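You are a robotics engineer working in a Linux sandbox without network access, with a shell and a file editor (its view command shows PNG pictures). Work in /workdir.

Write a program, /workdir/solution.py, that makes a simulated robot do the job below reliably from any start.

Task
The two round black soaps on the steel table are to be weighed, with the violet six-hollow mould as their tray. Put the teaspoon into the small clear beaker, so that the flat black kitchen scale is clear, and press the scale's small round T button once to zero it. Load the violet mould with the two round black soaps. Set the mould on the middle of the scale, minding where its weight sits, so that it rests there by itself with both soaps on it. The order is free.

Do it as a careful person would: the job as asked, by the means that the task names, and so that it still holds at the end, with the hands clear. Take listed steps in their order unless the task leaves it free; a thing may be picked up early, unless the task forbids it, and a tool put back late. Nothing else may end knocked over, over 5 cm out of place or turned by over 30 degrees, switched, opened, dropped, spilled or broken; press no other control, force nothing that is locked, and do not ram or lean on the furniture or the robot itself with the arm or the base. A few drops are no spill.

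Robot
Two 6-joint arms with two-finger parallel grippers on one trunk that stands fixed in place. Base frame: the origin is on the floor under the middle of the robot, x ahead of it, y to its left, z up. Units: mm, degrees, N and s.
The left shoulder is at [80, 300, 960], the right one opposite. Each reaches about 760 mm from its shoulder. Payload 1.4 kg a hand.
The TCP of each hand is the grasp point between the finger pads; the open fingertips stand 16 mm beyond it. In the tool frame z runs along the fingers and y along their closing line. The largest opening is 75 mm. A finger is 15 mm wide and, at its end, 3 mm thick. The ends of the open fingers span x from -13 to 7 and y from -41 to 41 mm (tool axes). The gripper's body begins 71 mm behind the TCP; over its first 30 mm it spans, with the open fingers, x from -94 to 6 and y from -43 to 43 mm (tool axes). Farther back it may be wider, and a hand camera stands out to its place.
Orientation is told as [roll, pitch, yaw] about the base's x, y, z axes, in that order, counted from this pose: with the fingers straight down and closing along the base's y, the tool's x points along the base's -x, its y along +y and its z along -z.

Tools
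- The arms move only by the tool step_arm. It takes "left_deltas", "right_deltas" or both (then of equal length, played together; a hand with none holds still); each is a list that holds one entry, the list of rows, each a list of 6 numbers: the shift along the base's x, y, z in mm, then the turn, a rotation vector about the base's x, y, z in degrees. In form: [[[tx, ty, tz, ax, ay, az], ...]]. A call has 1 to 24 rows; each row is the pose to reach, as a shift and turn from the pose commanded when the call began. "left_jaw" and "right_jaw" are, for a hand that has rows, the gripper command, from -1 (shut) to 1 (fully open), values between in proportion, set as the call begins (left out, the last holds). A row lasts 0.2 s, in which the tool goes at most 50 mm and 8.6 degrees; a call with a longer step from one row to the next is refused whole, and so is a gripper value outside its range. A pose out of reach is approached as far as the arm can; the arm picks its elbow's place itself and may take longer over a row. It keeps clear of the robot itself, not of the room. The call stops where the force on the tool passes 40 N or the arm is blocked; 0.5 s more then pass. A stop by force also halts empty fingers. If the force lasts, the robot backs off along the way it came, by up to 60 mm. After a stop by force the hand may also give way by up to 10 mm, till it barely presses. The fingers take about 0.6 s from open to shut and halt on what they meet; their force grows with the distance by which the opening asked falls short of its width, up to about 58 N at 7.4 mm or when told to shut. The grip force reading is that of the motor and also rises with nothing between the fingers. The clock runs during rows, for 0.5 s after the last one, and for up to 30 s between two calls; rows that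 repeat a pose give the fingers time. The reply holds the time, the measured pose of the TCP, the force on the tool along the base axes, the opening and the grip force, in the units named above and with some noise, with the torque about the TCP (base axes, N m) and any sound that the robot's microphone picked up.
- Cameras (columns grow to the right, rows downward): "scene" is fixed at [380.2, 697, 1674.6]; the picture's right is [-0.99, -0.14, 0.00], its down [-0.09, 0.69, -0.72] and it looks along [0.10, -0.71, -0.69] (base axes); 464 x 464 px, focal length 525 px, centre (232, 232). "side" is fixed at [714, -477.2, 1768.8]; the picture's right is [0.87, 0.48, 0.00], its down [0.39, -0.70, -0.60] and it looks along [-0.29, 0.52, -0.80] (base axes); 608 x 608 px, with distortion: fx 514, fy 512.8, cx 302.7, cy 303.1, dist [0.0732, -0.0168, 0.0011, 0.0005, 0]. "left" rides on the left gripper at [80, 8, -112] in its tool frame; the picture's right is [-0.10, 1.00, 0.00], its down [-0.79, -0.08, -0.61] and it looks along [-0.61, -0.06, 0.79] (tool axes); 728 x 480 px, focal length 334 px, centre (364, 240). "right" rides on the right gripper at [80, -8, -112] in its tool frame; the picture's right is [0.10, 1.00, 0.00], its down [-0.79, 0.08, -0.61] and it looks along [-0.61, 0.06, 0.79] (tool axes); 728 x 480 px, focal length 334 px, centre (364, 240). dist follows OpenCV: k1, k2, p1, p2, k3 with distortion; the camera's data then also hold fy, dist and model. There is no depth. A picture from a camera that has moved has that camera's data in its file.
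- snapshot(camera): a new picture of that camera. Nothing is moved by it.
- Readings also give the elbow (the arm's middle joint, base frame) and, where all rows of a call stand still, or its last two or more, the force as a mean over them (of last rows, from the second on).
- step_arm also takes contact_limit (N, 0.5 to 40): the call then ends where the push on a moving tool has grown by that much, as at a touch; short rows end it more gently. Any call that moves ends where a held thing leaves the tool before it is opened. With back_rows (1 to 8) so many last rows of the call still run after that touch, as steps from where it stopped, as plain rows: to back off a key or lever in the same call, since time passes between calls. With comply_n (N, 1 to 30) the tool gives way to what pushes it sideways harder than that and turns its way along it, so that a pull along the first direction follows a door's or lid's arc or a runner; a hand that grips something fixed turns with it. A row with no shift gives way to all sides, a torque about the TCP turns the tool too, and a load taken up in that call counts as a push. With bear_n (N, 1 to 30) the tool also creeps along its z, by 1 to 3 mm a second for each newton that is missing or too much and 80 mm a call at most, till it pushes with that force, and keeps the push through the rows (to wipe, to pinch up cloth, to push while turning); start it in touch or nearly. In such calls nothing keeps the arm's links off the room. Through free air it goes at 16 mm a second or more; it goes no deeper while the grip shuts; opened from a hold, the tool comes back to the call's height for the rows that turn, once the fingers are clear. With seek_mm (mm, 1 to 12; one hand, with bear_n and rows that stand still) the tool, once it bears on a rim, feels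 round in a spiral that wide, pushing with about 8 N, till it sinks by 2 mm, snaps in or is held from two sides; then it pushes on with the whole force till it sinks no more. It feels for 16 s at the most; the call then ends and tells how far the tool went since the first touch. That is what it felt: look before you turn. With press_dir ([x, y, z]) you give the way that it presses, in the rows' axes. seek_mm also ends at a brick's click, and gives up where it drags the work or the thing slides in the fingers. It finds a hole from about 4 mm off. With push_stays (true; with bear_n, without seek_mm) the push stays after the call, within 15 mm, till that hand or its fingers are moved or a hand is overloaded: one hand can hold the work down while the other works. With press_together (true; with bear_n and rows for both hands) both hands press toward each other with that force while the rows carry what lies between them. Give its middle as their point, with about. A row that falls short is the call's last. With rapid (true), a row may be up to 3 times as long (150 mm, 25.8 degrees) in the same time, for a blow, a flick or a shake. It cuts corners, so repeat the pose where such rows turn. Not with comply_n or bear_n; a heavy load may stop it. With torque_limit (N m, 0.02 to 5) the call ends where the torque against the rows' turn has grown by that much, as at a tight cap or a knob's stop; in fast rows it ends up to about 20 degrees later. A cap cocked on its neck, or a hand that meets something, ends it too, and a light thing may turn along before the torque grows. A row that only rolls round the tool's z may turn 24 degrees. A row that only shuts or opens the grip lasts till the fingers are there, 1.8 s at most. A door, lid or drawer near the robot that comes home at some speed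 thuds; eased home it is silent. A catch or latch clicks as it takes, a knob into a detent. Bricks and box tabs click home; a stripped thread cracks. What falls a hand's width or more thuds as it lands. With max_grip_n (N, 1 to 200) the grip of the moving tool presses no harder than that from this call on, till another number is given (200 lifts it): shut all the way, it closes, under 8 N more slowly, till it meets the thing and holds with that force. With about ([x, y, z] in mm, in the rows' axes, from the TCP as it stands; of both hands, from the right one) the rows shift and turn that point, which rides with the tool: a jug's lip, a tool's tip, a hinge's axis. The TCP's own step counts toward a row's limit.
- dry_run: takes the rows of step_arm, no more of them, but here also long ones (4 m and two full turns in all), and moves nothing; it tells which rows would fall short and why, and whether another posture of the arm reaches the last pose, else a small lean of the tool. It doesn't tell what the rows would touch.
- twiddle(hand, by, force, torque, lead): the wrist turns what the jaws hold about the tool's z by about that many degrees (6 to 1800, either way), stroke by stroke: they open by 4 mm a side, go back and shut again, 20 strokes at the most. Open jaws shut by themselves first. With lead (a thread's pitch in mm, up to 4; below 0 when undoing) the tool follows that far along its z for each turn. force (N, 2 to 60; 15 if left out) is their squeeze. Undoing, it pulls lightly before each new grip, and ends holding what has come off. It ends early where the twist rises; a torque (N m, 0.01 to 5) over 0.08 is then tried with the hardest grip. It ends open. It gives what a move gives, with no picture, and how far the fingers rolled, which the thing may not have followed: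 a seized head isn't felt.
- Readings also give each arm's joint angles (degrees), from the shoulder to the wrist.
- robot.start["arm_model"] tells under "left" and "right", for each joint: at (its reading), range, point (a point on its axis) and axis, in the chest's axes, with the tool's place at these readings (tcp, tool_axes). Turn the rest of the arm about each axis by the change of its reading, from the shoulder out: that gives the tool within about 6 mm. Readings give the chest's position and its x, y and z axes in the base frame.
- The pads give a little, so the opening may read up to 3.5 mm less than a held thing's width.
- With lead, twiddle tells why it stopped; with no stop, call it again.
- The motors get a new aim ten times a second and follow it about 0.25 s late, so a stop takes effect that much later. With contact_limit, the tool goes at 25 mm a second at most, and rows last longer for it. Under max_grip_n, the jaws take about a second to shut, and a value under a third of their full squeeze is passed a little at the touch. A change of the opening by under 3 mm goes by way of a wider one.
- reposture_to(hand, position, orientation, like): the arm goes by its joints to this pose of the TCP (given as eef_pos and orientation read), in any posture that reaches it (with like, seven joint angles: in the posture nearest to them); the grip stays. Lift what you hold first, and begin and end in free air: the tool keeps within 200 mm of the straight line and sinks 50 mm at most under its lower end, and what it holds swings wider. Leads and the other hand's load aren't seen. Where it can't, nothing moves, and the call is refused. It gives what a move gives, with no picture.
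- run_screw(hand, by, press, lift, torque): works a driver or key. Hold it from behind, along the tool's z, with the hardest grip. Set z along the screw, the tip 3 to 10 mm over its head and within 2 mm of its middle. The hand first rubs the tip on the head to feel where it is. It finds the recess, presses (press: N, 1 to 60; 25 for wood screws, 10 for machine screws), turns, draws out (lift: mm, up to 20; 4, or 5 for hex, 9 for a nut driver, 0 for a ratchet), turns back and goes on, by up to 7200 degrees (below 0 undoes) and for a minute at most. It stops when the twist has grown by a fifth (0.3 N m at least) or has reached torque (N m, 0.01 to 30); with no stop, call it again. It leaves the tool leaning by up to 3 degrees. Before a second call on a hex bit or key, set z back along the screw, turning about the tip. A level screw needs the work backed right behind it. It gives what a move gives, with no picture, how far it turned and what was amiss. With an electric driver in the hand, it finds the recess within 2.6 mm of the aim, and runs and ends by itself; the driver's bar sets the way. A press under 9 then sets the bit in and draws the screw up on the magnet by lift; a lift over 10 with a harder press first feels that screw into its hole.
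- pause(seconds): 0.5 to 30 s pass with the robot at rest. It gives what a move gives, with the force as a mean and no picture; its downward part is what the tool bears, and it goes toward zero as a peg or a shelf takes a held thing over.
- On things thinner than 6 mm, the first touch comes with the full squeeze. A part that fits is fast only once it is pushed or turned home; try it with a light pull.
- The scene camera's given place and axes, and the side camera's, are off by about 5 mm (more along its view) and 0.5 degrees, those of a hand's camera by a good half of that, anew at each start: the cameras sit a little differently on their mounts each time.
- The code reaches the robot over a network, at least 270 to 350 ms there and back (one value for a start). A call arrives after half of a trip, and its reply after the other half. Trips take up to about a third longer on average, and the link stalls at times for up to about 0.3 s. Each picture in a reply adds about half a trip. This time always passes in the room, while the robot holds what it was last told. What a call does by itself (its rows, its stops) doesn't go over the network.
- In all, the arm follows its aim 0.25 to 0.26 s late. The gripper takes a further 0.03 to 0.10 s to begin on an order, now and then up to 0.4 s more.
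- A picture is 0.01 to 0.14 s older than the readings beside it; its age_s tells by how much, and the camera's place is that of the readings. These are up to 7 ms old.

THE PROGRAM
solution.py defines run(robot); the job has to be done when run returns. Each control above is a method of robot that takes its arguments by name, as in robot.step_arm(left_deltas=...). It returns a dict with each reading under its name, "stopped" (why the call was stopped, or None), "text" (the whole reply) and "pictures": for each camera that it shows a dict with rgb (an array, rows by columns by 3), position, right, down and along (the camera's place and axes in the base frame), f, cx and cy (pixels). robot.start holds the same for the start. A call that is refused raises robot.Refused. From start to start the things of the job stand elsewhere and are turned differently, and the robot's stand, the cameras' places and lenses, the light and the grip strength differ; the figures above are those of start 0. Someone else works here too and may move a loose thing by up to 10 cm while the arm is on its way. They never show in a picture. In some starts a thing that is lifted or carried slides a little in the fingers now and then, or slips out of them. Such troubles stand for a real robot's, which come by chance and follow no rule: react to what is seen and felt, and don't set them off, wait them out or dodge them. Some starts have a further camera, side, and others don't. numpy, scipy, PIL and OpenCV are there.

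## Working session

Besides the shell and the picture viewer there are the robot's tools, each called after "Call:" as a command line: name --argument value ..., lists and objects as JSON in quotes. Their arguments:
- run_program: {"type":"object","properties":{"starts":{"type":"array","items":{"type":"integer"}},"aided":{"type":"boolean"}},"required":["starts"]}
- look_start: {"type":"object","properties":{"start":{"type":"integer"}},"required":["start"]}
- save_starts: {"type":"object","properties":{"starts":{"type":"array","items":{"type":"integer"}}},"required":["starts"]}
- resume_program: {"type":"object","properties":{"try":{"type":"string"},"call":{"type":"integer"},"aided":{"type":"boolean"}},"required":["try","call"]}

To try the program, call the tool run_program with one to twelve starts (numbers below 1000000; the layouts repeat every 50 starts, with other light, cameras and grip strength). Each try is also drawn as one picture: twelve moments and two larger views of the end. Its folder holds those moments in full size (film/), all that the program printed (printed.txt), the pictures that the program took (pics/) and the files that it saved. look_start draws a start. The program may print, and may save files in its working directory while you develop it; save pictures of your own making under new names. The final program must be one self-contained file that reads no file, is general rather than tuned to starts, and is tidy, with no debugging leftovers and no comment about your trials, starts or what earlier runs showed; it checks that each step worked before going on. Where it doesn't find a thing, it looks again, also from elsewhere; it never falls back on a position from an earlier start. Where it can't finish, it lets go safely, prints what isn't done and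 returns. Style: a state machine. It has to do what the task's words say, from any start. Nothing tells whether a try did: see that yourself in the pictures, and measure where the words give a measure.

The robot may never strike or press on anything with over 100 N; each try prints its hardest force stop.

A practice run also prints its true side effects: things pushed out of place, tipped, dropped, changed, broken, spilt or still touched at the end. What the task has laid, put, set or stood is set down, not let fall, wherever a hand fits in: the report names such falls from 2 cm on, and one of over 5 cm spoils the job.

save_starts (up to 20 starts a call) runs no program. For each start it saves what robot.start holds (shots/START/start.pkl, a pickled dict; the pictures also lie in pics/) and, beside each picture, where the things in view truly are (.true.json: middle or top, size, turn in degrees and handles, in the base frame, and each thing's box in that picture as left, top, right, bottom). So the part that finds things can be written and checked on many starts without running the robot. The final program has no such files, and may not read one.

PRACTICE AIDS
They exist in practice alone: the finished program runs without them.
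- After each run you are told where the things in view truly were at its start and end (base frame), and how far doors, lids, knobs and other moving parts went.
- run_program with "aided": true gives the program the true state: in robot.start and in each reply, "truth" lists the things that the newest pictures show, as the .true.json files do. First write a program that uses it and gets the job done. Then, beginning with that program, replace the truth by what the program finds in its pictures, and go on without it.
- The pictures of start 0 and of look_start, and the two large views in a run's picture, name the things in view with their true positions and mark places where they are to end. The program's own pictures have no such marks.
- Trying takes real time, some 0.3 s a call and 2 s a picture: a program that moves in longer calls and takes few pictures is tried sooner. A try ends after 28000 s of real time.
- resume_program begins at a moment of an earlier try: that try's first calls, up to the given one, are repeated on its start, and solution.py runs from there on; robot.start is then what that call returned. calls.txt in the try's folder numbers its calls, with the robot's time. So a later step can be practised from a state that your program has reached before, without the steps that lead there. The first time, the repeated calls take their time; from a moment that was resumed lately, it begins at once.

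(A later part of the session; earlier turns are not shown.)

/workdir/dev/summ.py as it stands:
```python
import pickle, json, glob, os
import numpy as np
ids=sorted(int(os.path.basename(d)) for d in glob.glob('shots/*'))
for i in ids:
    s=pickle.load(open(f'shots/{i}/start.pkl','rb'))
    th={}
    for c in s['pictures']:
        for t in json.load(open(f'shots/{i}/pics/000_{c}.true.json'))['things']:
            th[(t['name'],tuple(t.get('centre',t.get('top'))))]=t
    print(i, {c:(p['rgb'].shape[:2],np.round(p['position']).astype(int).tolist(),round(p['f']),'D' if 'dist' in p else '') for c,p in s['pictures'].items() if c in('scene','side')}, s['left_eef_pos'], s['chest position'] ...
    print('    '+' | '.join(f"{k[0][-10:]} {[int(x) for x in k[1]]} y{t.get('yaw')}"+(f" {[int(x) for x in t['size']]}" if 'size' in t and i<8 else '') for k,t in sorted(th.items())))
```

```bash
cd /workdir; python3 dev/summ.py | tail -20; cat > dev/mont.py <<'E'
import sys, cv2, numpy as np
def montage(files, out, cols, size=None):
    ims=[cv2.imread(f) if isinstance(f,str) else f for f in files]
    if size: ims=[cv2.resize(i,size,interpolation=cv2.INTER_AREA) for i in ims]
    h=max(i.shape[0] for i in ims); w=max(i.shape[1] for i in ims)
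    rows=(len(ims)+cols-1)//cols
    M=np.zeros((rows*h,cols*w,3),np.uint8)
    for k,i in enumerate(ims): M[k//cols*h:k//cols*h+i.shape[0],k%cols*w:k%cols*w+i.shape[1]]=i
    cv2.imwrite(out,M)
if __name__=='__main__':
    montage(sys.argv[3:],sys.argv[1],int(sys.argv[2]))
E
python3 dev/mont.py dev/m.png 4 $(for i in 1 2 3 5 7 9 10 13 21 26 32 35; do echo shots/$i/pics/000_scene.png; done)
```

```text
40 {'scene': ((464, 464), [1103, -560, 1909], 637, ''), 'side': ((608, 608), [117, 533, 1748], 577, 'D')} [306.2, 300.7, 884.4] [-0.1, 0.1, 960.1]
    chen scale [520, 150, 909] y-90.0 |  scale pan [538, 150, 918] y-90.0 | are button [434, 95, 919] yNone | lab beaker [531, 304, 947] y-73.0 | soap mould [470, -80, 915] y0.0 | rcoal soap [430, -280, 912] y-90.0 | rcoal soap [550, -280, 912] y-90.0 | teaspoon [506, 116, 925] y-10.0
41 {'scene': ((464, 464), [607, -554, 1812], 388, ''), 'side': ((608, 608), [918, 172, 1814], 464, 'D')} [306.2, 297.9, 884.6] [0.0, 0.0, 960.1]
    chen scale [520, 50, 909] y-90.0 |  scale pan [538, 50, 918] y-90.0 | are button [434, -5, 919] yNone | lab beaker [565, 299, 947] y-91.0 | soap mould [470, -180, 915] y0.0 | rcoal soap [430, -380, 912] y-90.0 | rcoal soap [550, -380, 912] y-90.0 | sh goggles [716, 441, 919] y-87.0 | teaspoon [596, 32, 925] y-94.0
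42 {'scene': ((464, 464), [1030, -414, 1634], 441, ''), 'side': ((608, 608), [129, 487, 1719], 569, 'D')} [306.4, 297.8, 884.9] [0.1, 0.1, 960.0]
    chen scale [570, 100, 909] y-90.0 |  scale pan [588, 100, 918] y-90.0 | are button [484, 45, 919] yNone | lab beaker [646, 261, 947] y151.0 | soap mould [520, -130, 915] y0.0 | rcoal soap [480, -330, 912] y-90.0 | rcoal soap [600, -330, 912] y-90.0 | teaspoon [584, 87, 925] y-84.0
43 {'scene': ((464, 464), [812, -704, 1553], 423, ''), 'side': ((608, 608), [1287, 23, 1553], 474, 'D')} [395.5, 298.4, 887.3] [0.2, 0.1, 959.9]
    chen scale [620, 100, 909] y-90.0 |  scale pan [638, 100, 918] y-90.0 | are button [534, 45, 919] yNone | lab beaker [630, 349, 947] y-78.0 | soap mould [570, -130, 915] y0.0 | rcoal soap [530, -330, 912] y-90.0 | rcoal soap [650, -330, 912] y-90.0 | sh goggles [816, 491, 919] y-87.0 | teaspoon [661, 78, 925] y2.0
44 {'scene': ((464, 464), [915, 759, 1592], 461, ''), 'side': ((608, 608), [1162, -330, 1592], 532, 'D')} [398.6, 302.6, 885.3] [-0.1, -0.0, 960.0]
    chen scale [620, 150, 909] y-90.0 |  scale pan [638, 150, 918] y-90.0 | are button [534, 95, 919] yNone | lab beaker [586, 444, 947] y56.0 | soap mould [570, -80, 915] y0.0 | rcoal soap [530, -280, 912] y-90.0 | rcoal soap [650, -280, 912] y-90.0 | teaspoon [611, 154, 925] y-132.0
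45 {'scene': ((464, 464), [804, 581, 1690], 486, ''), 'side': ((608, 608), [729, -694, 1614], 518, 'D')} [397.2, 300.6, 886.3] [-0.1, -0.0, 960.0]
    chen scale [620, 100, 909] y-90.0 |  scale pan [638, 100, 918] y-90.0 | are button [534, 45, 919] yNone | lab beaker [616, 305, 947] y9.0 | soap mould [570, -130, 915] y0.0 | rcoal soap [530, -330, 912] y-90.0 | rcoal soap [650, -330, 912] y-90.0 | sh goggles [816, 491, 919] y-87.0 | teaspoon [678, 110, 925] y-55.0
46 {'scene': ((464, 464), [129, -759, 2066], 603, ''), 'side': ((608, 608), [881, -475, 1799], 505, 'D')} [397.7, 300.9, 886.2] [0.1, 0.0, 960.1]
    chen scale [620, 50, 909] y-90.0 |  scale pan [638, 50, 918] y-90.0 | are button [534, -5, 919] yNone | lab beaker [664, 319, 947] y1.0 | soap mould [570, -180, 915] y0.0 | rcoal soap [530, -380, 912] y-90.0 | rcoal soap [650, -380, 912] y-90.0 | sh goggles [816, 441, 919] y-87.0 | teaspoon [573, 45, 925] y-34.0
47 {'scene': ((464, 464), [840, -456, 1759], 418, ''), 'side': ((608, 608), [208, -502, 1802], 518, 'D')} [306.8, 300.6, 884.7] [-0.1, 0.1, 959.9]
    chen scale [570, 100, 909] y-90.0 |  scale pan [588, 100, 918] y-90.0 | are button [484, 45, 919] yNone | lab beaker [609, 299, 947] y87.0 | soap mould [520, -130, 915] y0.0 | rcoal soap [480, -330, 912] y-90.0 | rcoal soap [600, -330, 912] y-90.0 | teaspoon [577, 144, 925] y-10.0
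48 {'scene': ((464, 464), [1061, 220, 1667], 399, ''), 'side': ((608, 608), [330, -782, 1530], 571, 'D')} [307.0, 298.5, 884.9] [-0.1, -0.1, 960.0]
    chen scale [520, 100, 909] y-90.0 |  scale pan [538, 100, 918] y-90.0 | are button [434, 45, 919] yNone | lab beaker [459, 334, 947] y-6.0 | soap mould [470, -130, 915] y0.0 | rcoal soap [430, -330, 912] y-90.0 | rcoal soap [550, -330, 912] y-90.0 | sh goggles [716, 491, 919] y-87.0 | teaspoon [521, 97, 925] y12.0
49 {'scene': ((464, 464), [968, 122, 1798], 411, ''), 'side': ((608, 608), [412, -610, 1798], 532, 'D')} [306.3, 297.9, 884.8] [-0.2, -0.1, 959.9]
    chen scale [570, 50, 909] y-90.0 |  scale pan [588, 50, 918] y-90.0 | are button [484, -5, 919] yNone | lab beaker [589, 212, 947] y-67.0 | soap mould [520, -180, 915] y0.0 | rcoal soap [480, -380, 912] y-90.0 | rcoal soap [600, -380, 912] y-90.0 | teaspoon [617, 72, 925] y-103.0
```

View /workdir/dev/m.png

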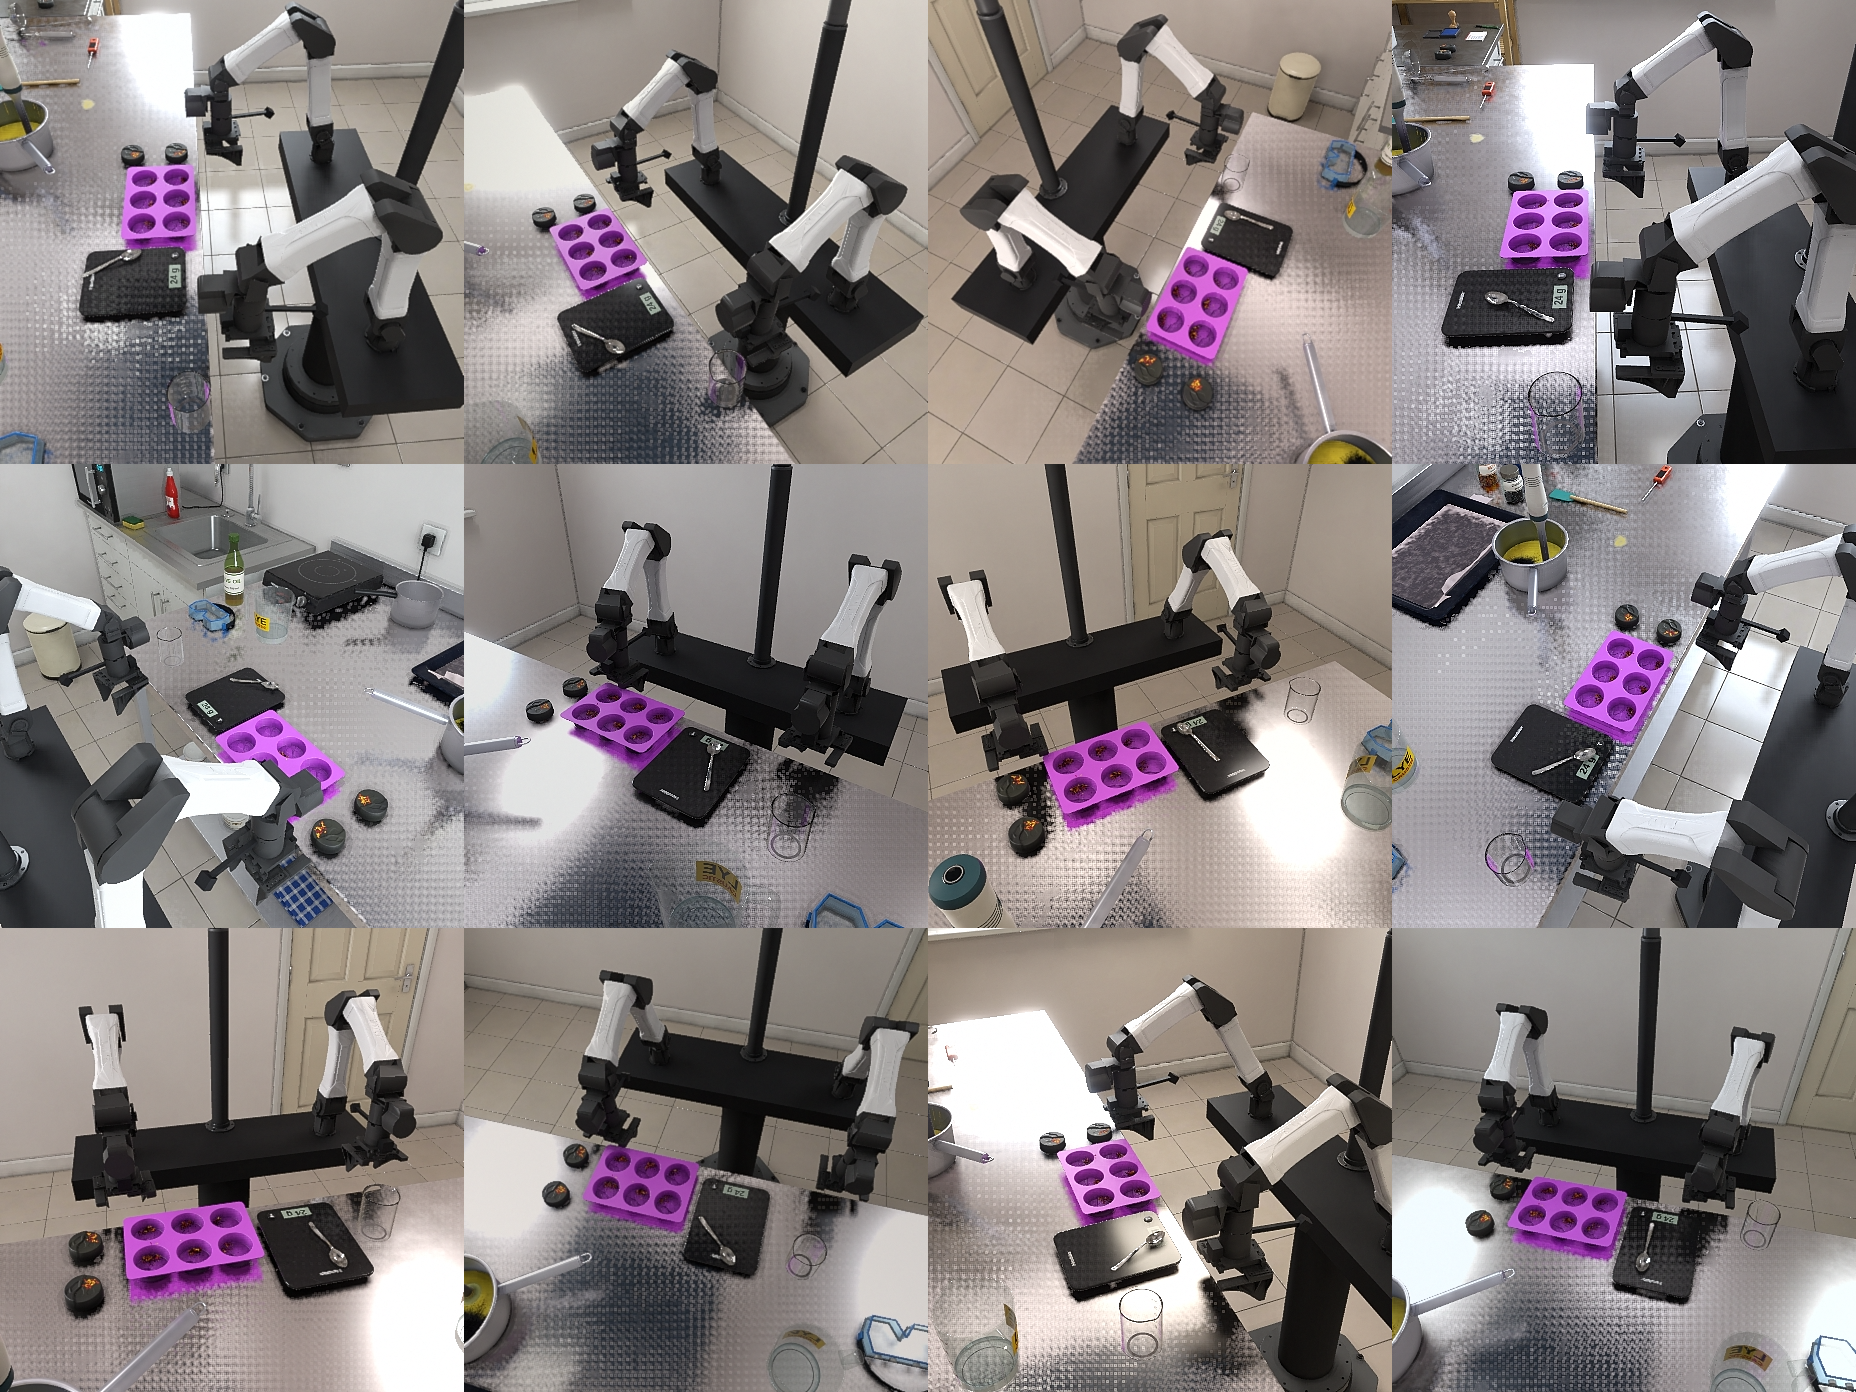

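```bash
cd /workdir; cat > dev/zoom.py <<'E'
import cv2, json, sys, numpy as np
sys.path.insert(0,'dev')
from mont import montage
ims=[]
for i in [4,11,20,27,37,39]:
    for c in ['side']:
        im=cv2.imread(f'shots/{i}/pics/000_{c}.png')
        th=json.load(open(f'shots/{i}/pics/000_{c}.true.json'))['things']
        b=np.array([t['box'] for t in th if 'box' in t and 'goggles' not in t['name']])
        x0,y0=b[:,:2].min(0); x1,y1=b[:,2:].max(0)
        s=max(x1-x0,y1-y0)+10; cx=(x0+x1)//2; cy=(y0+y1)//2
        M=np.array([[640/s,0,320-cx*640/s],[0,640/s,320-cy*640/s]])
        ims.append(cv2.warpAffine(im,M,(640,640),flags=cv2.INTER_CUBIC))
montage(ims,'dev/m.png',3)
E
python3 dev/zoom.py
```

```text
(no output)
```

View /workdir/dev/m.png

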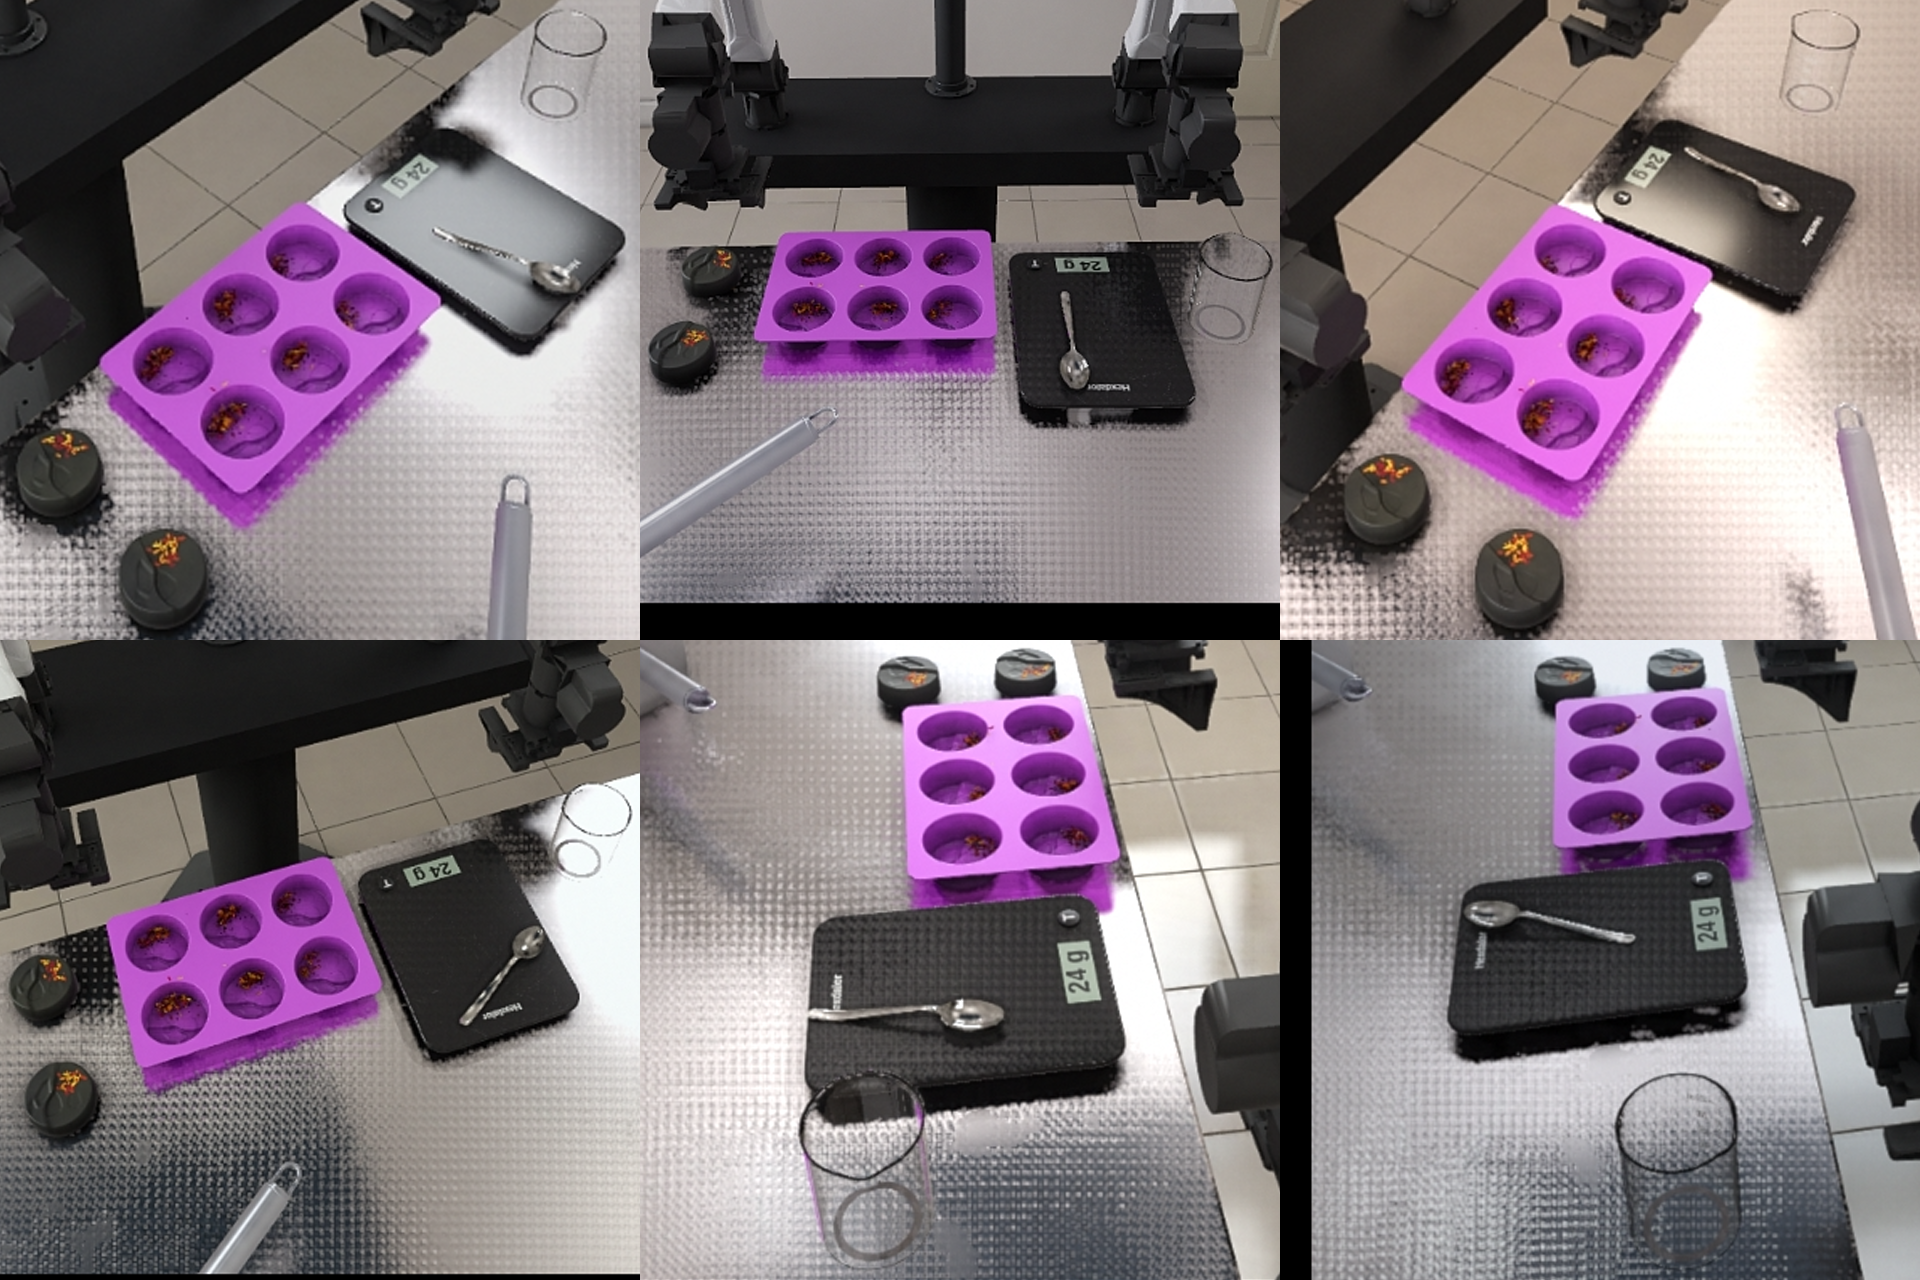

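```bash
cd /workdir; cat > solution.py <<'E'
import numpy as np, pickle, time
from scipy.spatial.transform import Rotation as Rot
DOWN=np.diag([-1.,1,-1])
def pose(r,h):
    return np.array(r[h+'_eef_pos']), Rot.from_euler('xyz',r[h+'_orientation'],degrees=True).as_matrix()@DOWN
def run(robot):
    log=[]
    st={'r':robot.start}
    print(dir(robot))
    def move(tg,jaw=None,speed=40):
        n=1; D={}
        for h,(p,e) in tg.items():
            p0,R0=pose(st['r'],h)
            R=Rot.from_euler('xyz',e,degrees=True).as_matrix()@DOWN
            d=np.r_[np.array(p)-p0,Rot.from_matrix(R@R0.T).as_rotvec(degrees=True)]
            D[h]=d; n=max(n,int(np.ceil(max(np.linalg.norm(d[:3])/speed,np.linalg.norm(d[3:])/7))))
        kw={h+'_deltas':[[(d*min(k,n)/n).tolist() for k in range(1,n+2)]] for h,d in D.items()}
        r=robot.step_arm(**kw); st['r']=r
        print(tg, r['t'], r['stopped'], list(r['pictures']))
        for h in tg: print('   ',r[h+'_eef_pos'],r[h+'_orientation'],r[h+'_force'],r[h+'_joint angles'])
        return r
    def snap(c):
        r=robot.snapshot(camera=c); log.append(r); return r
    r=move({'left':([307,300,1100],[0,0,0]),'right':([307,-300,1100],[0,0,0])})
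    print(r['text'])
    r=snap('left'); print(r['text'], r.keys())
    snap('right')
    move({'left':([480,250,1120],[0,0,0]),'right':([480,-200,1120],[0,0,0])})
    snap('left'); snap('right')
    move({'left':([580,320,1080],[0,0,0]),'right':([540,-80,1080],[0,0,0])})
    snap('left'); snap('right')
    move({'left':([590,150,1060],[0,0,0]),'right':([480,-280,990],[0,0,0])})
    snap('left'); snap('right')
    move({'left':([500,100,990],[0,0,0]),'right':([480,-280,950],[0,0,0])})
    snap('left'); snap('right')
    print(robot.dry_run(left_deltas=[[[200,0,0,0,0,0],[250,0,0,0,0,0],[300,0,100,0,0,0]]])['text'])
    pickle.dump(log,open('log.pkl','wb'))
E
```

```text
(no output)
```

Call:
run_program --starts '[0]' --aided true

```text
start 0: the program ran to its end; ended at 13 s after 16 calls; force stops 0; side effects: none; picture: runs/004_start0/film.png
truly, at the start (base frame, mm): teaspoon middle [582.0, 136.0, 925.0], turned 50.0 degrees; lab beaker middle [575.0, 327.0, 947.0], turned -67.0 degrees; kitchen scale tare button middle [484.0, 95.0, 919.0], slid to -0.0 (shut 0.0, open 2.0); round charcoal soap middle [480.0, -280.0, 912.0], turned -90.0 degrees; left violet soap mould middle [520.0, -80.0, 915.0], turned 0.0 degrees; round charcoal soap middle [600.0, -280.0, 912.0], turned -90.0 degrees; kitchen scale pan top [588.0, 150.0, 918.0], turned -90.0 degrees; kitchen scale middle [570.0, 150.0, 909.0], turned -90.0 degrees
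truly, at the end (base frame, mm): teaspoon middle [582.0, 136.0, 925.0], turned 50.0 degrees; lab beaker middle [575.0, 327.0, 947.0], turned -67.0 degrees; kitchen scale tare button middle [484.0, 95.0, 919.0], slid to -0.0 (shut 0.0, open 2.0); round charcoal soap middle [480.0, -280.0, 912.0], turned -90.0 degrees; left violet soap mould middle [520.0, -80.0, 915.0], turned 0.0 degrees; round charcoal soap middle [600.0, -280.0, 912.0], turned -90.0 degrees; kitchen scale pan top [588.0, 150.0, 918.0], turned -90.0 degrees; kitchen scale middle [570.0, 150.0, 909.0], turned -90.0 degrees
truly, parts that move: kitchen scale tare button slides from 0 (shut) to 2 (open) mm: -0 at the start, -0 to -0 on the way, -0 at the end
7]
left_orientation: [0.3, -0.4, -0.2]
left_force: [-3.2, 0.7, -2.8]
left_ft_torque: [0.0, -0.03, -0.05]
left_gripper_width: 75.0
left_grasp_force: 0.0
left_joint angles: [0.6, 4.4, 0.0, 87.6, 87.6, 90.3, 0.4]
left_elbow: [100.3, 300.8, 1222.5]
left hand out of reach, approached as far as the arm can: row 5 (row 5: joint 4 at its end (1 is at the shoulder); short by 31.0 mm and 0.0 degrees)
right_eef_pos: [306.9, -299.3, 1033.8]
right_orientation: [0.2, -0.5, 0.3]
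right_force: [-0.8, 0.7, -1.3]
right_ft_torque: [0.02, -0.08, 0.05]
right_gripper_width: 75.0
right_grasp_force: 0.0
right_joint angles: [0.1, 4.7, 0.0, 87.3, 87.5, 89.8, -0.3]
right_elbow: [101.1, -298.6, 1225.2]
right hand out of reach, approached as far as the arm can: row 5 (row 5: joint 4 at its end (1 is at the shoulder); short by 31.0 mm and 0.0 degrees)
left joints allow a turn about the tool's z of: [120.0, -120.0]
right joints allow a turn about the tool's z of: [120.0, -120.0]
chest position: [-0.1, -0.0, 960.0]
chest axes: [[1.0, 0.0, 0.0], [0.0, 1.0, 0.0], [0.0, 0.0, 1.0]]
taken dict_keys(['stopped', 'text', 'taken', 'truth', 'pictures'])
{'left': ([480, 250, 1120], [0, 0, 0]), 'right': ([480, -200, 1120], [0, 0, 0])} 4.0 None []
    [308.7, 297.0, 1034.5] [0.3, -0.6, -0.1] [-2.7, 1.6, -1.8] [0.7, 5.1, 0.0, 86.7, 87.6, 90.3, 0.7]
    [310.2, -298.8, 1033.5] [0.2, -0.4, 0.2] [-3.2, -0.7, -1.3] [0.1, 5.6, 0.0, 86.5, 87.5, 89.8, -0.1]
{'left': ([580, 320, 1080], [0, 0, 0]), 'right': ([540, -80, 1080], [0, 0, 0])} 6.2 None []
    [318.9, 297.4, 1033.9] [0.3, -0.7, -0.1] [-2.0, 0.5, -1.7] [0.7, 7.2, 0.0, 84.4, 87.6, 90.3, 0.6]
    [317.3, -292.0, 1033.1] [0.2, -0.5, 0.3] [-2.6, -0.5, -2.4] [1.4, 7.1, 0.0, 84.8, 87.6, 89.8, 1.2]
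{'left': ([590, 150, 1060], [0, 0, 0]), 'right': ([480, -280, 990], [0, 0, 0])} 8.4 None []
    [327.0, 293.6, 1033.8] [0.3, -0.7, -0.1] [-3.7, 0.4, -2.8] [1.4, 9.1, 0.0, 82.3, 87.9, 90.3, 1.2]
    [337.7, -290.0, 1027.5] [0.2, -0.2, 0.3] [-4.7, -1.2, -2.4] [1.7, 11.8, 0.0, 80.8, 87.3, 89.8, 1.4]
{'left': ([500, 100, 990], [0, 0, 0]), 'right': ([480, -280, 950], [0, 0, 0])} 11.0 None []
    [385.5, 227.8, 1015.8] [-0.1, -1.3, -0.2] [-6.9, 1.9, -3.7] [11.1, 23.4, 0.0, 67.9, 87.4, 90.1, 10.9]
    [398.5, -283.8, 998.9] [0.3, -0.3, 0.3] [-7.9, -0.8, -3.0] [2.3, 25.2, 0.0, 69.4, 85.1, 89.8, 2.0]
left hand would fall short: row 1, 2, 3 (row 1: joint 4 at its end (1 is at the shoulder); short by 196.0 mm and 0.0 degrees; no clear posture reaches the last pose from here)
```

```bash
cd /workdir; ls runs/004_start0 runs/004_start0/pics; head -30 runs/004_start0/printed.txt; cat runs/004_start0/calls.txt | cut -c1-200; cat > dev/kin.py <<'E'
import numpy as np, pickle
from scipy.spatial.transform import Rotation as Rot
DOWN=np.diag([-1.,1,-1])
def rot(ax,deg): 
    return Rot.from_rotvec(np.asarray(ax,float)*np.radians(deg)).as_matrix()
class Kin:
    def __init__(s,start,h):
        m=start['arm_model'][h]; k=[i for i in range(7) if np.linalg.norm(m['axis'][i])>.5]
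        c=np.array(start['chest position'])
        s.k=k; s.at=np.array(m['at'])[k]; s.rng=np.array(m['range'])[k]
        s.pt=np.array(m['point'])[k]+c; s.ax=np.array(m['axis'])[k]; s.ax/=np.linalg.norm(s.ax,axis=1)[:,None]
        s.p0=np.array(m['tcp'])+c; s.R0=Rot.from_matrix(np.array(m['tool_axes']).T).as_matrix()
    def fk(s,q,jac=False):
        R=np.eye(3); t=np.zeros(3); A=[];P=[]
        for a,p,d in zip(s.ax,s.pt,q-s.at):
            A.append(R@a); P.append(R@p+t)
            Q=rot(a,d); t=t+R@(p-Q@p); R=R@Q
        p=R@s.p0+t; Rr=R@s.R0
        if not jac: return p,Rr
        A=np.array(A);P=np.array(P)
        return p,Rr,np.vstack([np.cross(A,p-P).T*np.pi/180,A.T]),P
    def ik(s,p,R,q=None):
        q=(s.at if q is None else q).copy()
        for it in range(60):
            p1,R1,J,_=s.fk(q,True)
            e=np.r_[p-p1,Rot.from_matrix(R@R1.T).as_rotvec(degrees=True)]
            if np.abs(e).max()<.05: return q
            W=np.array([1,1,1,4,4,4.])
            Jw=J*W[:,None]
            dq=np.linalg.solve(Jw.T@Jw+.05*np.eye(6),Jw.T@(e*W))
            q+=dq*min(1,20/np.abs(dq).max())
        return None
    def margin(s,q): return np.minimum(q-s.rng[:,0],s.rng[:,1]-q).min()
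if __name__=='__main__':
    st=pickle.load(open('shots/0/start.pkl','rb'))
    K=Kin(st,'left')
    print(K.fk(np.array([11.1,23.4,67.9,87.4,90.1,10.9])))
    print('min forward tilt needed; rows z, cols radius from (60,300)')
    rs=[250,300,350,400,450,500,550,600,650,700,750]
    print('    ',rs)
    for z in [910,930,950,980,1010,1040,1070,1100,1150,1200]:
        row=[]
        for r in rs:
            best=None;q=None
            for t in range(-30,91,2):
                R=rot([0,1,0],-t)@DOWN
                q=K.ik(np.array([60+r,300,z]),R)
                if q is not None and K.margin(q)>2: best=t;break
            row.append(best)
        print(z,row)
E
python3 dev/kin.py
```

```text
runs/004_start0:
calls.txt
film
film.png
log.pkl
pics
printed.txt
solution.py

runs/004_start0/pics:
000_left.json
000_left.png
000_right.json
000_right.png
000_scene.json
000_scene.png
000_side.json
000_side.png
002_left.json
002_left.png
003_right.json
003_right.png
005_left.json
005_left.png
006_right.json
006_right.png
009_left.json
009_left.png
010_right.json
010_right.png
012_left.json
012_left.png
013_right.json
013_right.png
015_left.json
015_left.png
016_right.json
016_right.png
['Refused', '__class__', '__delattr__', '__dict__', '__dir__', '__doc__', '__eq__', '__firstlineno__', '__format__', '__ge__', '__getattr__', '__getattribute__', '__getstate__', '__gt__', '__hash__', '__init__', '__init_subclass__', '__le__', '__lt__', '__module__', '__ne__', '__new__', '__reduce__', '__reduce_ex__', '__repr__', '__setattr__', '__sizeof__', '__static_attributes__', '__str__', '__subclasshook__', '__weakref__', '_answer', '_n', 'start']
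{'left': ([307, 300, 1100], [0, 0, 0]), 'right': ([307, -300, 1100], [0, 0, 0])} 1.7 None []
    [305.0, 297.8, 1033.7] [0.3, -0.4, -0.2] [-3.2, 0.7, -2.8] [0.6, 4.4, 0.0, 87.6, 87.6, 90.3, 0.4]
    [306.9, -299.3, 1033.8] [0.2, -0.5, 0.3] [-0.8, 0.7, -1.3] [0.1, 4.7, 0.0, 87.3, 87.5, 89.8, -0.3]
t: 1.7
left_eef_pos: [305.0, 297.8, 1033.7]
left_orientation: [0.3, -0.4, -0.2]
left_force: [-3.2, 0.7, -2.8]
left_ft_torque: [0.0, -0.03, -0.05]
left_gripper_width: 75.0
left_grasp_force: 0.0
left_joint angles: [0.6, 4.4, 0.0, 87.6, 87.6, 90.3, 0.4]
left_elbow: [100.3, 300.8, 1222.5]
left hand out of reach, approached as far as the arm can: row 5 (row 5: joint 4 at its end (1 is at the shoulder); short by 31.0 mm and 0.0 degrees)
right_eef_pos: [306.9, -299.3, 1033.8]
right_orientation: [0.2, -0.5, 0.3]
right_force: [-0.8, 0.7, -1.3]
right_ft_torque: [0.02, -0.08, 0.05]
right_gripper_width: 75.0
right_grasp_force: 0.0
right_joint angles: [0.1, 4.7, 0.0, 87.3, 87.5, 89.8, -0.3]
right_elbow: [101.1, -298.6, 1225.2]
right hand out of reach, approached as far as the arm can: row 5 (row 5: joint 4 at its end (1 is at the shoulder); short by 31.0 mm and 0.0 degrees)
left joints allow a turn about the tool's z of: [120.0, -120.0]
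right joints allow a turn about the tool's z of: [120.0, -120.0]
chest position: [-0.1, -0.0, 960.0]
chest axes: [[1.0, 0.0, 0.0], [0.0, 1.0, 0.0], [0.0, 0.0, 1.0]]
taken dict_keys(['stopped', 'text', 'taken', 'truth', 'pictures'])
{'left': ([480, 250, 1120], [0, 0, 0]), 'right': ([480, -200, 1120], [0, 0, 0])} 4.0 None []
    [308.7, 297.0, 1034.5] [0.3, -0.6, -0.1] [-2.7, 1.6, -1.8] [0.7, 5.1, 0.0, 86.7, 87.6, 90.3, 0.7]
1 1.7 s step_arm
2 2.2 s snapshot
3 2.8 s snapshot
4 4.0 s step_arm
5 4.3 s snapshot
6 4.9 s snapshot
7 6.2 s step_arm
8 6.5 s snapshot
9 7.1 s snapshot
10 8.4 s step_arm
11 8.8 s snapshot
12 9.3 s snapshot
13 11.0 s step_arm
14 11.3 s snapshot
15 11.9 s snapshot
16 12.4 s dry_run
(array([ 385.55766338,  227.94227396, 1015.52251661]), array([[-0.99973688,  0.0034369 ,  0.02267945],
       [ 0.00337745,  0.99999076, -0.00265928],
       [-0.02268838, -0.00258198, -0.99973925]]))
min forward tilt needed; rows z, cols radius from (60,300)
     [250, 300, 350, 400, 450, 500, 550, 600, 650, 700, 750]
910 [-28, -20, -14, -6, 2, 12, 24, 34, 46, 58, 74]
930 [-22, -16, -10, -4, 4, 14, 24, 36, 46, 60, 76]
950 [-18, -12, -6, 0, 6, 16, 26, 38, 48, 60, 76]
980 [-10, -6, -2, 4, 12, 20, 30, 40, 52, 64, 80]
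1010 [-2, 0, 4, 8, 16, 24, 34, 44, 54, 66, 82]
1040 [4, 6, 10, 14, 20, 28, 38, 48, 58, 70, 86]
1070 [12, 12, 16, 20, 24, 32, 42, 52, 62, 74, 90]
1100 [20, 20, 22, 24, 30, 38, 46, 56, 66, 78, None]
1150 [30, 30, 32, 34, 40, 46, 54, 64, 72, 84, None]
1200 [42, 40, 40, 44, 50, 56, 64, 72, 80, None, None]
```

```bash
cd /workdir; cat > dev/lib0.py <<'E'
import numpy as np, pickle, time
from scipy.spatial.transform import Rotation as Rot
DOWN=np.diag([-1.,1,-1])
def rot(ax,deg): 
    return Rot.from_rotvec(np.asarray(ax,float)*np.radians(deg)).as_matrix()
def ori(az,tilt,roll=0): return rot([0,0,1],az)@rot([0,1,0],-tilt)@rot([0,0,1],roll)@DOWN
def pose(r,h):
    return np.array(r[h+'_eef_pos']), Rot.from_euler('xyz',r[h+'_orientation'],degrees=True).as_matrix()@DOWN
class B:
    def __init__(s,robot):
        s.robot=robot; s.r=robot.start; s.log=[]
    def move(s,tg,speed=35,hold=1,quiet=False,**kw):
        n=1; D={}
        for h,(p,R) in tg.items():
            p0,R0=pose(s.r,h)
            d=np.r_[np.array(p)-p0,Rot.from_matrix(R@R0.T).as_rotvec(degrees=True)]
            D[h]=d; n=max(n,int(np.ceil(max(np.linalg.norm(d[:3])/speed,np.linalg.norm(d[3:])/7))))
        kw.update({h+'_deltas':[[(d*min(k,n)/n).tolist() for k in range(1,n+1+hold)]] for h,d in D.items()})
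        r=s.r=s.robot.step_arm(**kw)
        for h,(p,R) in tg.items():
            p1,R1=pose(r,h)
            print(r['t'],h,'pos',p1,'err',np.round(p1-p,1),np.round(Rot.from_matrix(R1@R.T).as_rotvec(degrees=True),1),'F',r[h+'_force'],'w',r[h+'_gripper_width'],r[h+'_grasp_force'],r['stopped'],[l for l in r['text'].split('\n') if ('reach' in l or 'sound' in l) and (h in l or 'sound' in l)])
        return r
    def snap(s,c):
        r=s.robot.snapshot(camera=c); s.log.append((c,r,s.r)); return r
    def save(s): pickle.dump(s.log,open('log.pkl','wb'))
E
cat dev/lib0.py > solution.py; cat >> solution.py <<'E'
def run(robot):
    b=B(robot)
    b.move({'left':([307,300,1020],ori(0,5)),'right':([307,-300,1020],ori(0,5))})
    b.move({'left':([400,300,1060],ori(0,20)),'right':([400,-300,1060],ori(0,20))})
    b.snap('left'); b.snap('right')
    b.move({'left':([450,200,1060],ori(-15,22)),'right':([430,-130,1060],ori(20,22))})
    b.snap('left'); b.snap('right')
    b.move({'left':([560,170,1020],ori(-15,32)),'right':([500,-100,1000],ori(20,25))})
    b.snap('left'); b.snap('right')
    b.move({'left':([540,240,1080],ori(-15,35,-60)),'right':([480,-280,980],ori(0,15))})
    b.snap('left'); b.snap('right')
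    b.move({'left':([500,110,970],ori(-20,20)),'right':([480,-280,945],ori(0,15))})
    b.snap('left'); b.snap('right')
    b.move({'left':([450,250,1060],ori(-10,25)),'right':([480,-200,990],ori(0,15))},right_jaw=-1)
    b.move({'right':([479,-160,960],ori(15,15))})
    b.move({'right':([479,-160,960],ori(15,15))})
    b.snap('right')
    r=b.move({'right':([479,-160,900],ori(15,15))},speed=4,contact_limit=5); print(r['text'])
    b.snap('right'); b.snap('side')
    b.move({'right':([479,-160,970],ori(15,15))})
    b.move({'right':([520,-120,970],ori(15,20))})
    b.move({'right':([520,-120,965],ori(15,20))})
    b.snap('right')
    r=b.move({'right':([520,-120,910],ori(15,20))},speed=4,contact_limit=5)
    b.snap('right')
    b.move({'right':([520,-120,990],ori(15,22))},right_jaw=1)
    b.move({'left':([480,150,1100],ori(0,90)),'right':([400,-150,1100],ori(75,55))})
    b.snap('right'); b.snap('side'); b.snap('scene')
    b.save()
E
```

```text
(no output)
```

Call:
run_program --starts '[0]' --aided true

```text
start 0: the program ran to its end; ended at 39 s after 34 calls; force stops 0; side effects: none; picture: runs/005_start0/film.png
truly, at the start (base frame, mm): teaspoon middle [582.0, 136.0, 925.0], turned 50.0 degrees; lab beaker middle [575.0, 327.0, 947.0], turned -67.0 degrees; kitchen scale tare button middle [484.0, 95.0, 919.0], slid to -0.0 (shut 0.0, open 2.0); round charcoal soap middle [480.0, -280.0, 912.0], turned -90.0 degrees; left violet soap mould middle [520.0, -80.0, 915.0], turned 0.0 degrees; round charcoal soap middle [600.0, -280.0, 912.0], turned -90.0 degrees; kitchen scale pan top [588.0, 150.0, 918.0], turned -90.0 degrees; kitchen scale middle [570.0, 150.0, 909.0], turned -90.0 degrees
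truly, at the end (base frame, mm): teaspoon middle [582.0, 136.0, 925.0], turned 50.0 degrees; lab beaker middle [575.0, 327.0, 947.0], turned -67.0 degrees; kitchen scale tare button middle [484.0, 95.0, 919.0], slid to -0.0 (shut 0.0, open 2.0); round charcoal soap middle [480.0, -280.0, 912.0], turned -90.0 degrees; left violet soap mould middle [520.0, -80.0, 915.0], turned 0.0 degrees; round charcoal soap middle [600.0, -280.0, 912.0], turned -90.0 degrees; kitchen scale pan top [588.0, 150.0, 918.0], turned -90.0 degrees; kitchen scale middle [570.0, 150.0, 909.0], turned -90.0 degrees; jug of lye solution middle [840.0, 350.0, 972.0], turned 110.0 degrees
truly, parts that move: kitchen scale tare button slides from 0 (shut) to 2 (open) mm: -0 at the start, -0 to -0 on the way, -0 at the end
5.0 0.1 None []
20.9 right pos [ 480.3 -202.3  999.9] err [ 0.3 -2.3  9.9] [ 0.6 -1.2  0.1] F [-1.5, -1.4, -0.6] w 0.0 42.9 None []
22.6 right pos [ 478.7 -161.   961.1] err [-0.3 -1.   1.1] [-0.4 -0.3 -0.5] F [-2.4, -0.5, 0.2] w 0.0 42.9 None []
23.9 right pos [ 478.3 -160.1  957.9] err [-0.7 -0.1 -2.1] [-0.1  0.3  0.1] F [-4.1, -1.4, -0.9] w 0.0 42.5 None []
25.7 right pos [ 477.3 -160.4  956.7] err [-1.7 -0.4 56.7] [-0.3  0.7  0.3] F [-5.9, -2.0, -2.3] w 0.0 42.7 stopped in row 2 (right hand): the force on the tool changed by as much as was asked; the commanded pose now lies on the row's line, as far along as the tool got []
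t: 25.7
left_eef_pos: [453.5, 245.0, 1053.9]
left_orientation: [-0.1, -24.4, -9.7]
left_force: [1.3, -0.2, 0.0]
left_ft_torque: [0.03, 0.01, 0.01]
left_gripper_width: 75.0
left_grasp_force: 0.0
left_joint angles: [7.8, 17.3, 0.0, 68.3, 70.1, 89.2, -1.7]
left_elbow: [158.0, 285.6, 1211.5]
right_eef_pos: [477.3, -160.4, 956.7]
right_orientation: [-0.1, -14.2, 15.3]
right_force: [-5.9, -2.0, -2.3]
right_ft_torque: [0.01, -0.09, -0.06]
right_gripper_width: 0.0
right_grasp_force: 42.7
right_joint angles: [18.5, 35.4, 0.0, 62.7, 67.8, 90.9, 3.1]
right_elbow: [225.2, -244.9, 1176.6]
right joints allow a turn about the tool's z of: [120.0, -120.0]
chest position: [-0.1, -0.0, 960.0]
chest axes: [[1.0, 0.0, 0.0], [0.0, 1.0, 0.0], [0.0, 0.0, 1.0]]
stopped in row 2 (right hand): the force on the tool changed by as much as was asked; the commanded pose now lies on the row's line, as far along as the tool got
28.1 right pos [ 479.2 -159.7  969.1] err [ 0.2  0.3 -0.9] [ 0.  -0.1  0.2] F [-6.8, -2.3, -3.6] w 0.0 42.8 None []
29.6 right pos [ 519.1 -117.4  976.6] err [-0.9  2.6  6.6] [ 0.6 -0.5  0.3] F [-7.0, -3.6, -2.2] w 0.0 43.3 None []
30.9 right pos [ 520.6 -118.7  964.9] err [ 0.6  1.3 -0.1] [-0.1  0.2  0.1] F [-1.8, -0.8, 0.1] w 0.0 42.7 None []
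32.7 right pos [ 520.2 -119.3  963.5] err [ 0.2  0.7 53.5] [-0.2  0.3  0.1] F [-6.9, -3.0, -2.9] w 0.0 43.3 stopped in row 2 (right hand): the force on the tool changed by as much as was asked; the commanded pose now lies on the row's line, as far along as the tool got []
34.5 right pos [ 522.5 -119.5  990.5] err [2.5 0.5 0.5] [-0.   0.  -0.1] F [2.0, -0.1, 1.2] w 74.8 0.1 None []
37.6 left pos [ 480.6  151.2 1103.9] err [0.6 1.2 3.9] [-0.3 -0.3 -0. ] F [1.5, 1.3, 2.3] w 75.0 0.0 None []
37.6 right pos [ 400.5 -148.6 1094.3] err [ 0.5  1.4 -5.7] [-0.8  0.8 -0.4] F [0.4, 1.5, -2.5] w 74.8 0.0 None []
```

```bash
cd /workdir; head -16 runs/005_start0/printed.txt | cut -c1-220; ls runs/005_start0/pics/*.png; cd runs/005_start0/pics; python3 ../../../dev/mont.py ../../../dev/m.png 3 003_left.png 004_right.png 006_left.png 007_right.png 009_left.png 010_right.png 012_left.png 013_right.png 016_right.png
```

```text
1.7 left pos [ 306.1  298.6 1015.1] err [-0.9 -1.4 -4.9] [0.2 0.6 0. ] F [0.4, 0.5, -1.8] w 75.0 0.0 None []
1.7 right pos [ 307.5 -299.6 1017.1] err [ 0.5  0.4 -2.9] [0.2 0.7 0.2] F [1.0, 1.8, -1.4] w 75.0 0.0 None []
3.5 left pos [ 398.5  299.6 1063.3] err [-1.5 -0.4  3.3] [-0.  -0.4 -0.2] F [-5.7, -0.4, -3.8] w 75.0 0.0 None []
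3.5 right pos [ 395.1 -299.9 1063.6] err [-4.9  0.1  3.6] [-0.2 -0.3 -0.1] F [-4.1, 0.3, -3.7] w 75.0 0.0 None []
6.7 left pos [ 451.2  203.2 1062.4] err [1.2 3.2 2.4] [-0.2 -0.7  0.7] F [-5.9, 2.2, -5.3] w 75.0 0.2 None []
6.7 right pos [ 432.7 -130.5 1062.6] err [ 2.7 -0.5  2.6] [ 0.5 -0.9 -0.2] F [-5.8, -2.7, -4.2] w 75.0 0.0 None []
9.7 left pos [ 561.7  170.7 1023.2] err [1.7 0.7 3.2] [-0.1 -0.1 -0.2] F [-7.9, 2.4, -4.1] w 75.0 0.1 None []
9.7 right pos [ 497.1 -101.2  997.4] err [-2.9 -1.2 -2.6] [-0.1  0.9 -0. ] F [-6.9, -3.5, -2.3] w 75.0 0.1 None []
13.8 left pos [ 539.8  235.2 1070.8] err [-0.2 -4.8 -9.2] [0.7 1.  0. ] F [7.4, -1.9, 3.7] w 75.0 0.0 None []
13.8 right pos [ 484.9 -275.8  974. ] err [ 4.9  4.2 -6. ] [-0.6 -0.1  0.3] F [3.4, 1.4, 1.5] w 75.0 0.1 None []
17.7 left pos [501.6 114.2 978.7] err [1.6 4.2 8.7] [ 0.5 -0.9  0.1] F [-6.4, 2.8, -2.4] w 75.0 0.1 None []
17.7 right pos [ 480.7 -282.3  944.9] err [ 0.7 -2.3 -0.1] [ 0.   0.6 -0.4] F [4.8, 0.7, 1.2] w 75.0 0.0 None []
20.9 left pos [ 453.5  245.2 1054.2] err [ 3.5 -4.8 -5.8] [0.  0.6 0.4] F [4.8, -1.0, 3.3] w 75.0 0.1 None []
20.9 right pos [ 480.3 -202.3  999.9] err [ 0.3 -2.3  9.9] [ 0.6 -1.2  0.1] F [-1.5, -1.4, -0.6] w 0.0 42.9 None []
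22.6 right pos [ 478.7 -161.   961.1] err [-0.3 -1.   1.1] [-0.4 -0.3 -0.5] F [-2.4, -0.5, 0.2] w 0.0 42.9 None []
23.9 right pos [ 478.3 -160.1  957.9] err [-0.7 -0.1 -2.1] [-0.1  0.3  0.1] F [-4.1, -1.4, -0.9] w 0.0 42.5 None []
runs/005_start0/pics/000_left.png
runs/005_start0/pics/000_right.png
runs/005_start0/pics/000_scene.png
runs/005_start0/pics/000_side.png
runs/005_start0/pics/003_left.png
runs/005_start0/pics/004_right.png
runs/005_start0/pics/007_left.png
runs/005_start0/pics/008_right.png
runs/005_start0/pics/010_left.png
runs/005_start0/pics/011_right.png
runs/005_start0/pics/014_left.png
runs/005_start0/pics/015_right.png
runs/005_start0/pics/017_left.png
runs/005_start0/pics/018_right.png
runs/005_start0/pics/023_right.png
runs/005_start0/pics/025_right.png
runs/005_start0/pics/026_side.png
runs/005_start0/pics/031_right.png
runs/005_start0/pics/034_right.png
runs/005_start0/pics/037_right.png
runs/005_start0/pics/039_side.png
runs/005_start0/pics/040_scene.png[ WARN:0@0.037] global loadsave.cpp:275 findDecoder imread_('006_left.png'): can't open/read file: check file path/integrity
[ WARN:0@0.037] global loadsave.cpp:275 findDecoder imread_('007_right.png'): can't open/read file: check file path/integrity
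[ WARN:0@0.037] global loadsave.cpp:275 findDecoder imread_('009_left.png'): can't open/read file: check file path/integrity
[ WARN:0@0.037] global loadsave.cpp:275 findDecoder imread_('010_right.png'): can't open/read file: check file path/integrity
[ WARN:0@0.037] global loadsave.cpp:275 findDecoder imread_('012_left.png'): can't open/read file: check file path/integrity
[ WARN:0@0.037] global loadsave.cpp:275 findDecoder imread_('013_right.png'): can't open/read file: check file path/integrity
[ WARN:0@0.037] global loadsave.cpp:275 findDecoder imread_('016_right.png'): can't open/read file: check file path/integrity
Traceback (most recent call last):
  File "/workdir/runs/005_start0/pics/../../../dev/mont.py", line 11, in <module>
    montage(sys.argv[3:],sys.argv[1],int(sys.argv[2]))
    ~~~~~~~^^^^^^^^^^^^^^^^^^^^^^^^^^^^^^^^^^^^^^^^^^^
  File "/workdir/runs/005_start0/pics/../../../dev/mont.py", line 5, in montage
    h=max(i.shape[0] for i in ims); w=max(i.shape[1] for i in ims)
  File "/workdir/runs/005_start0/pics/../../../dev/mont.py", line 5, in <genexpr>
    h=max(i.shape[0] for i in ims); w=max(i.shape[1] for i in ims)
          ^^^^^^^
AttributeError: 'NoneType' object has no attribute 'shape'
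```

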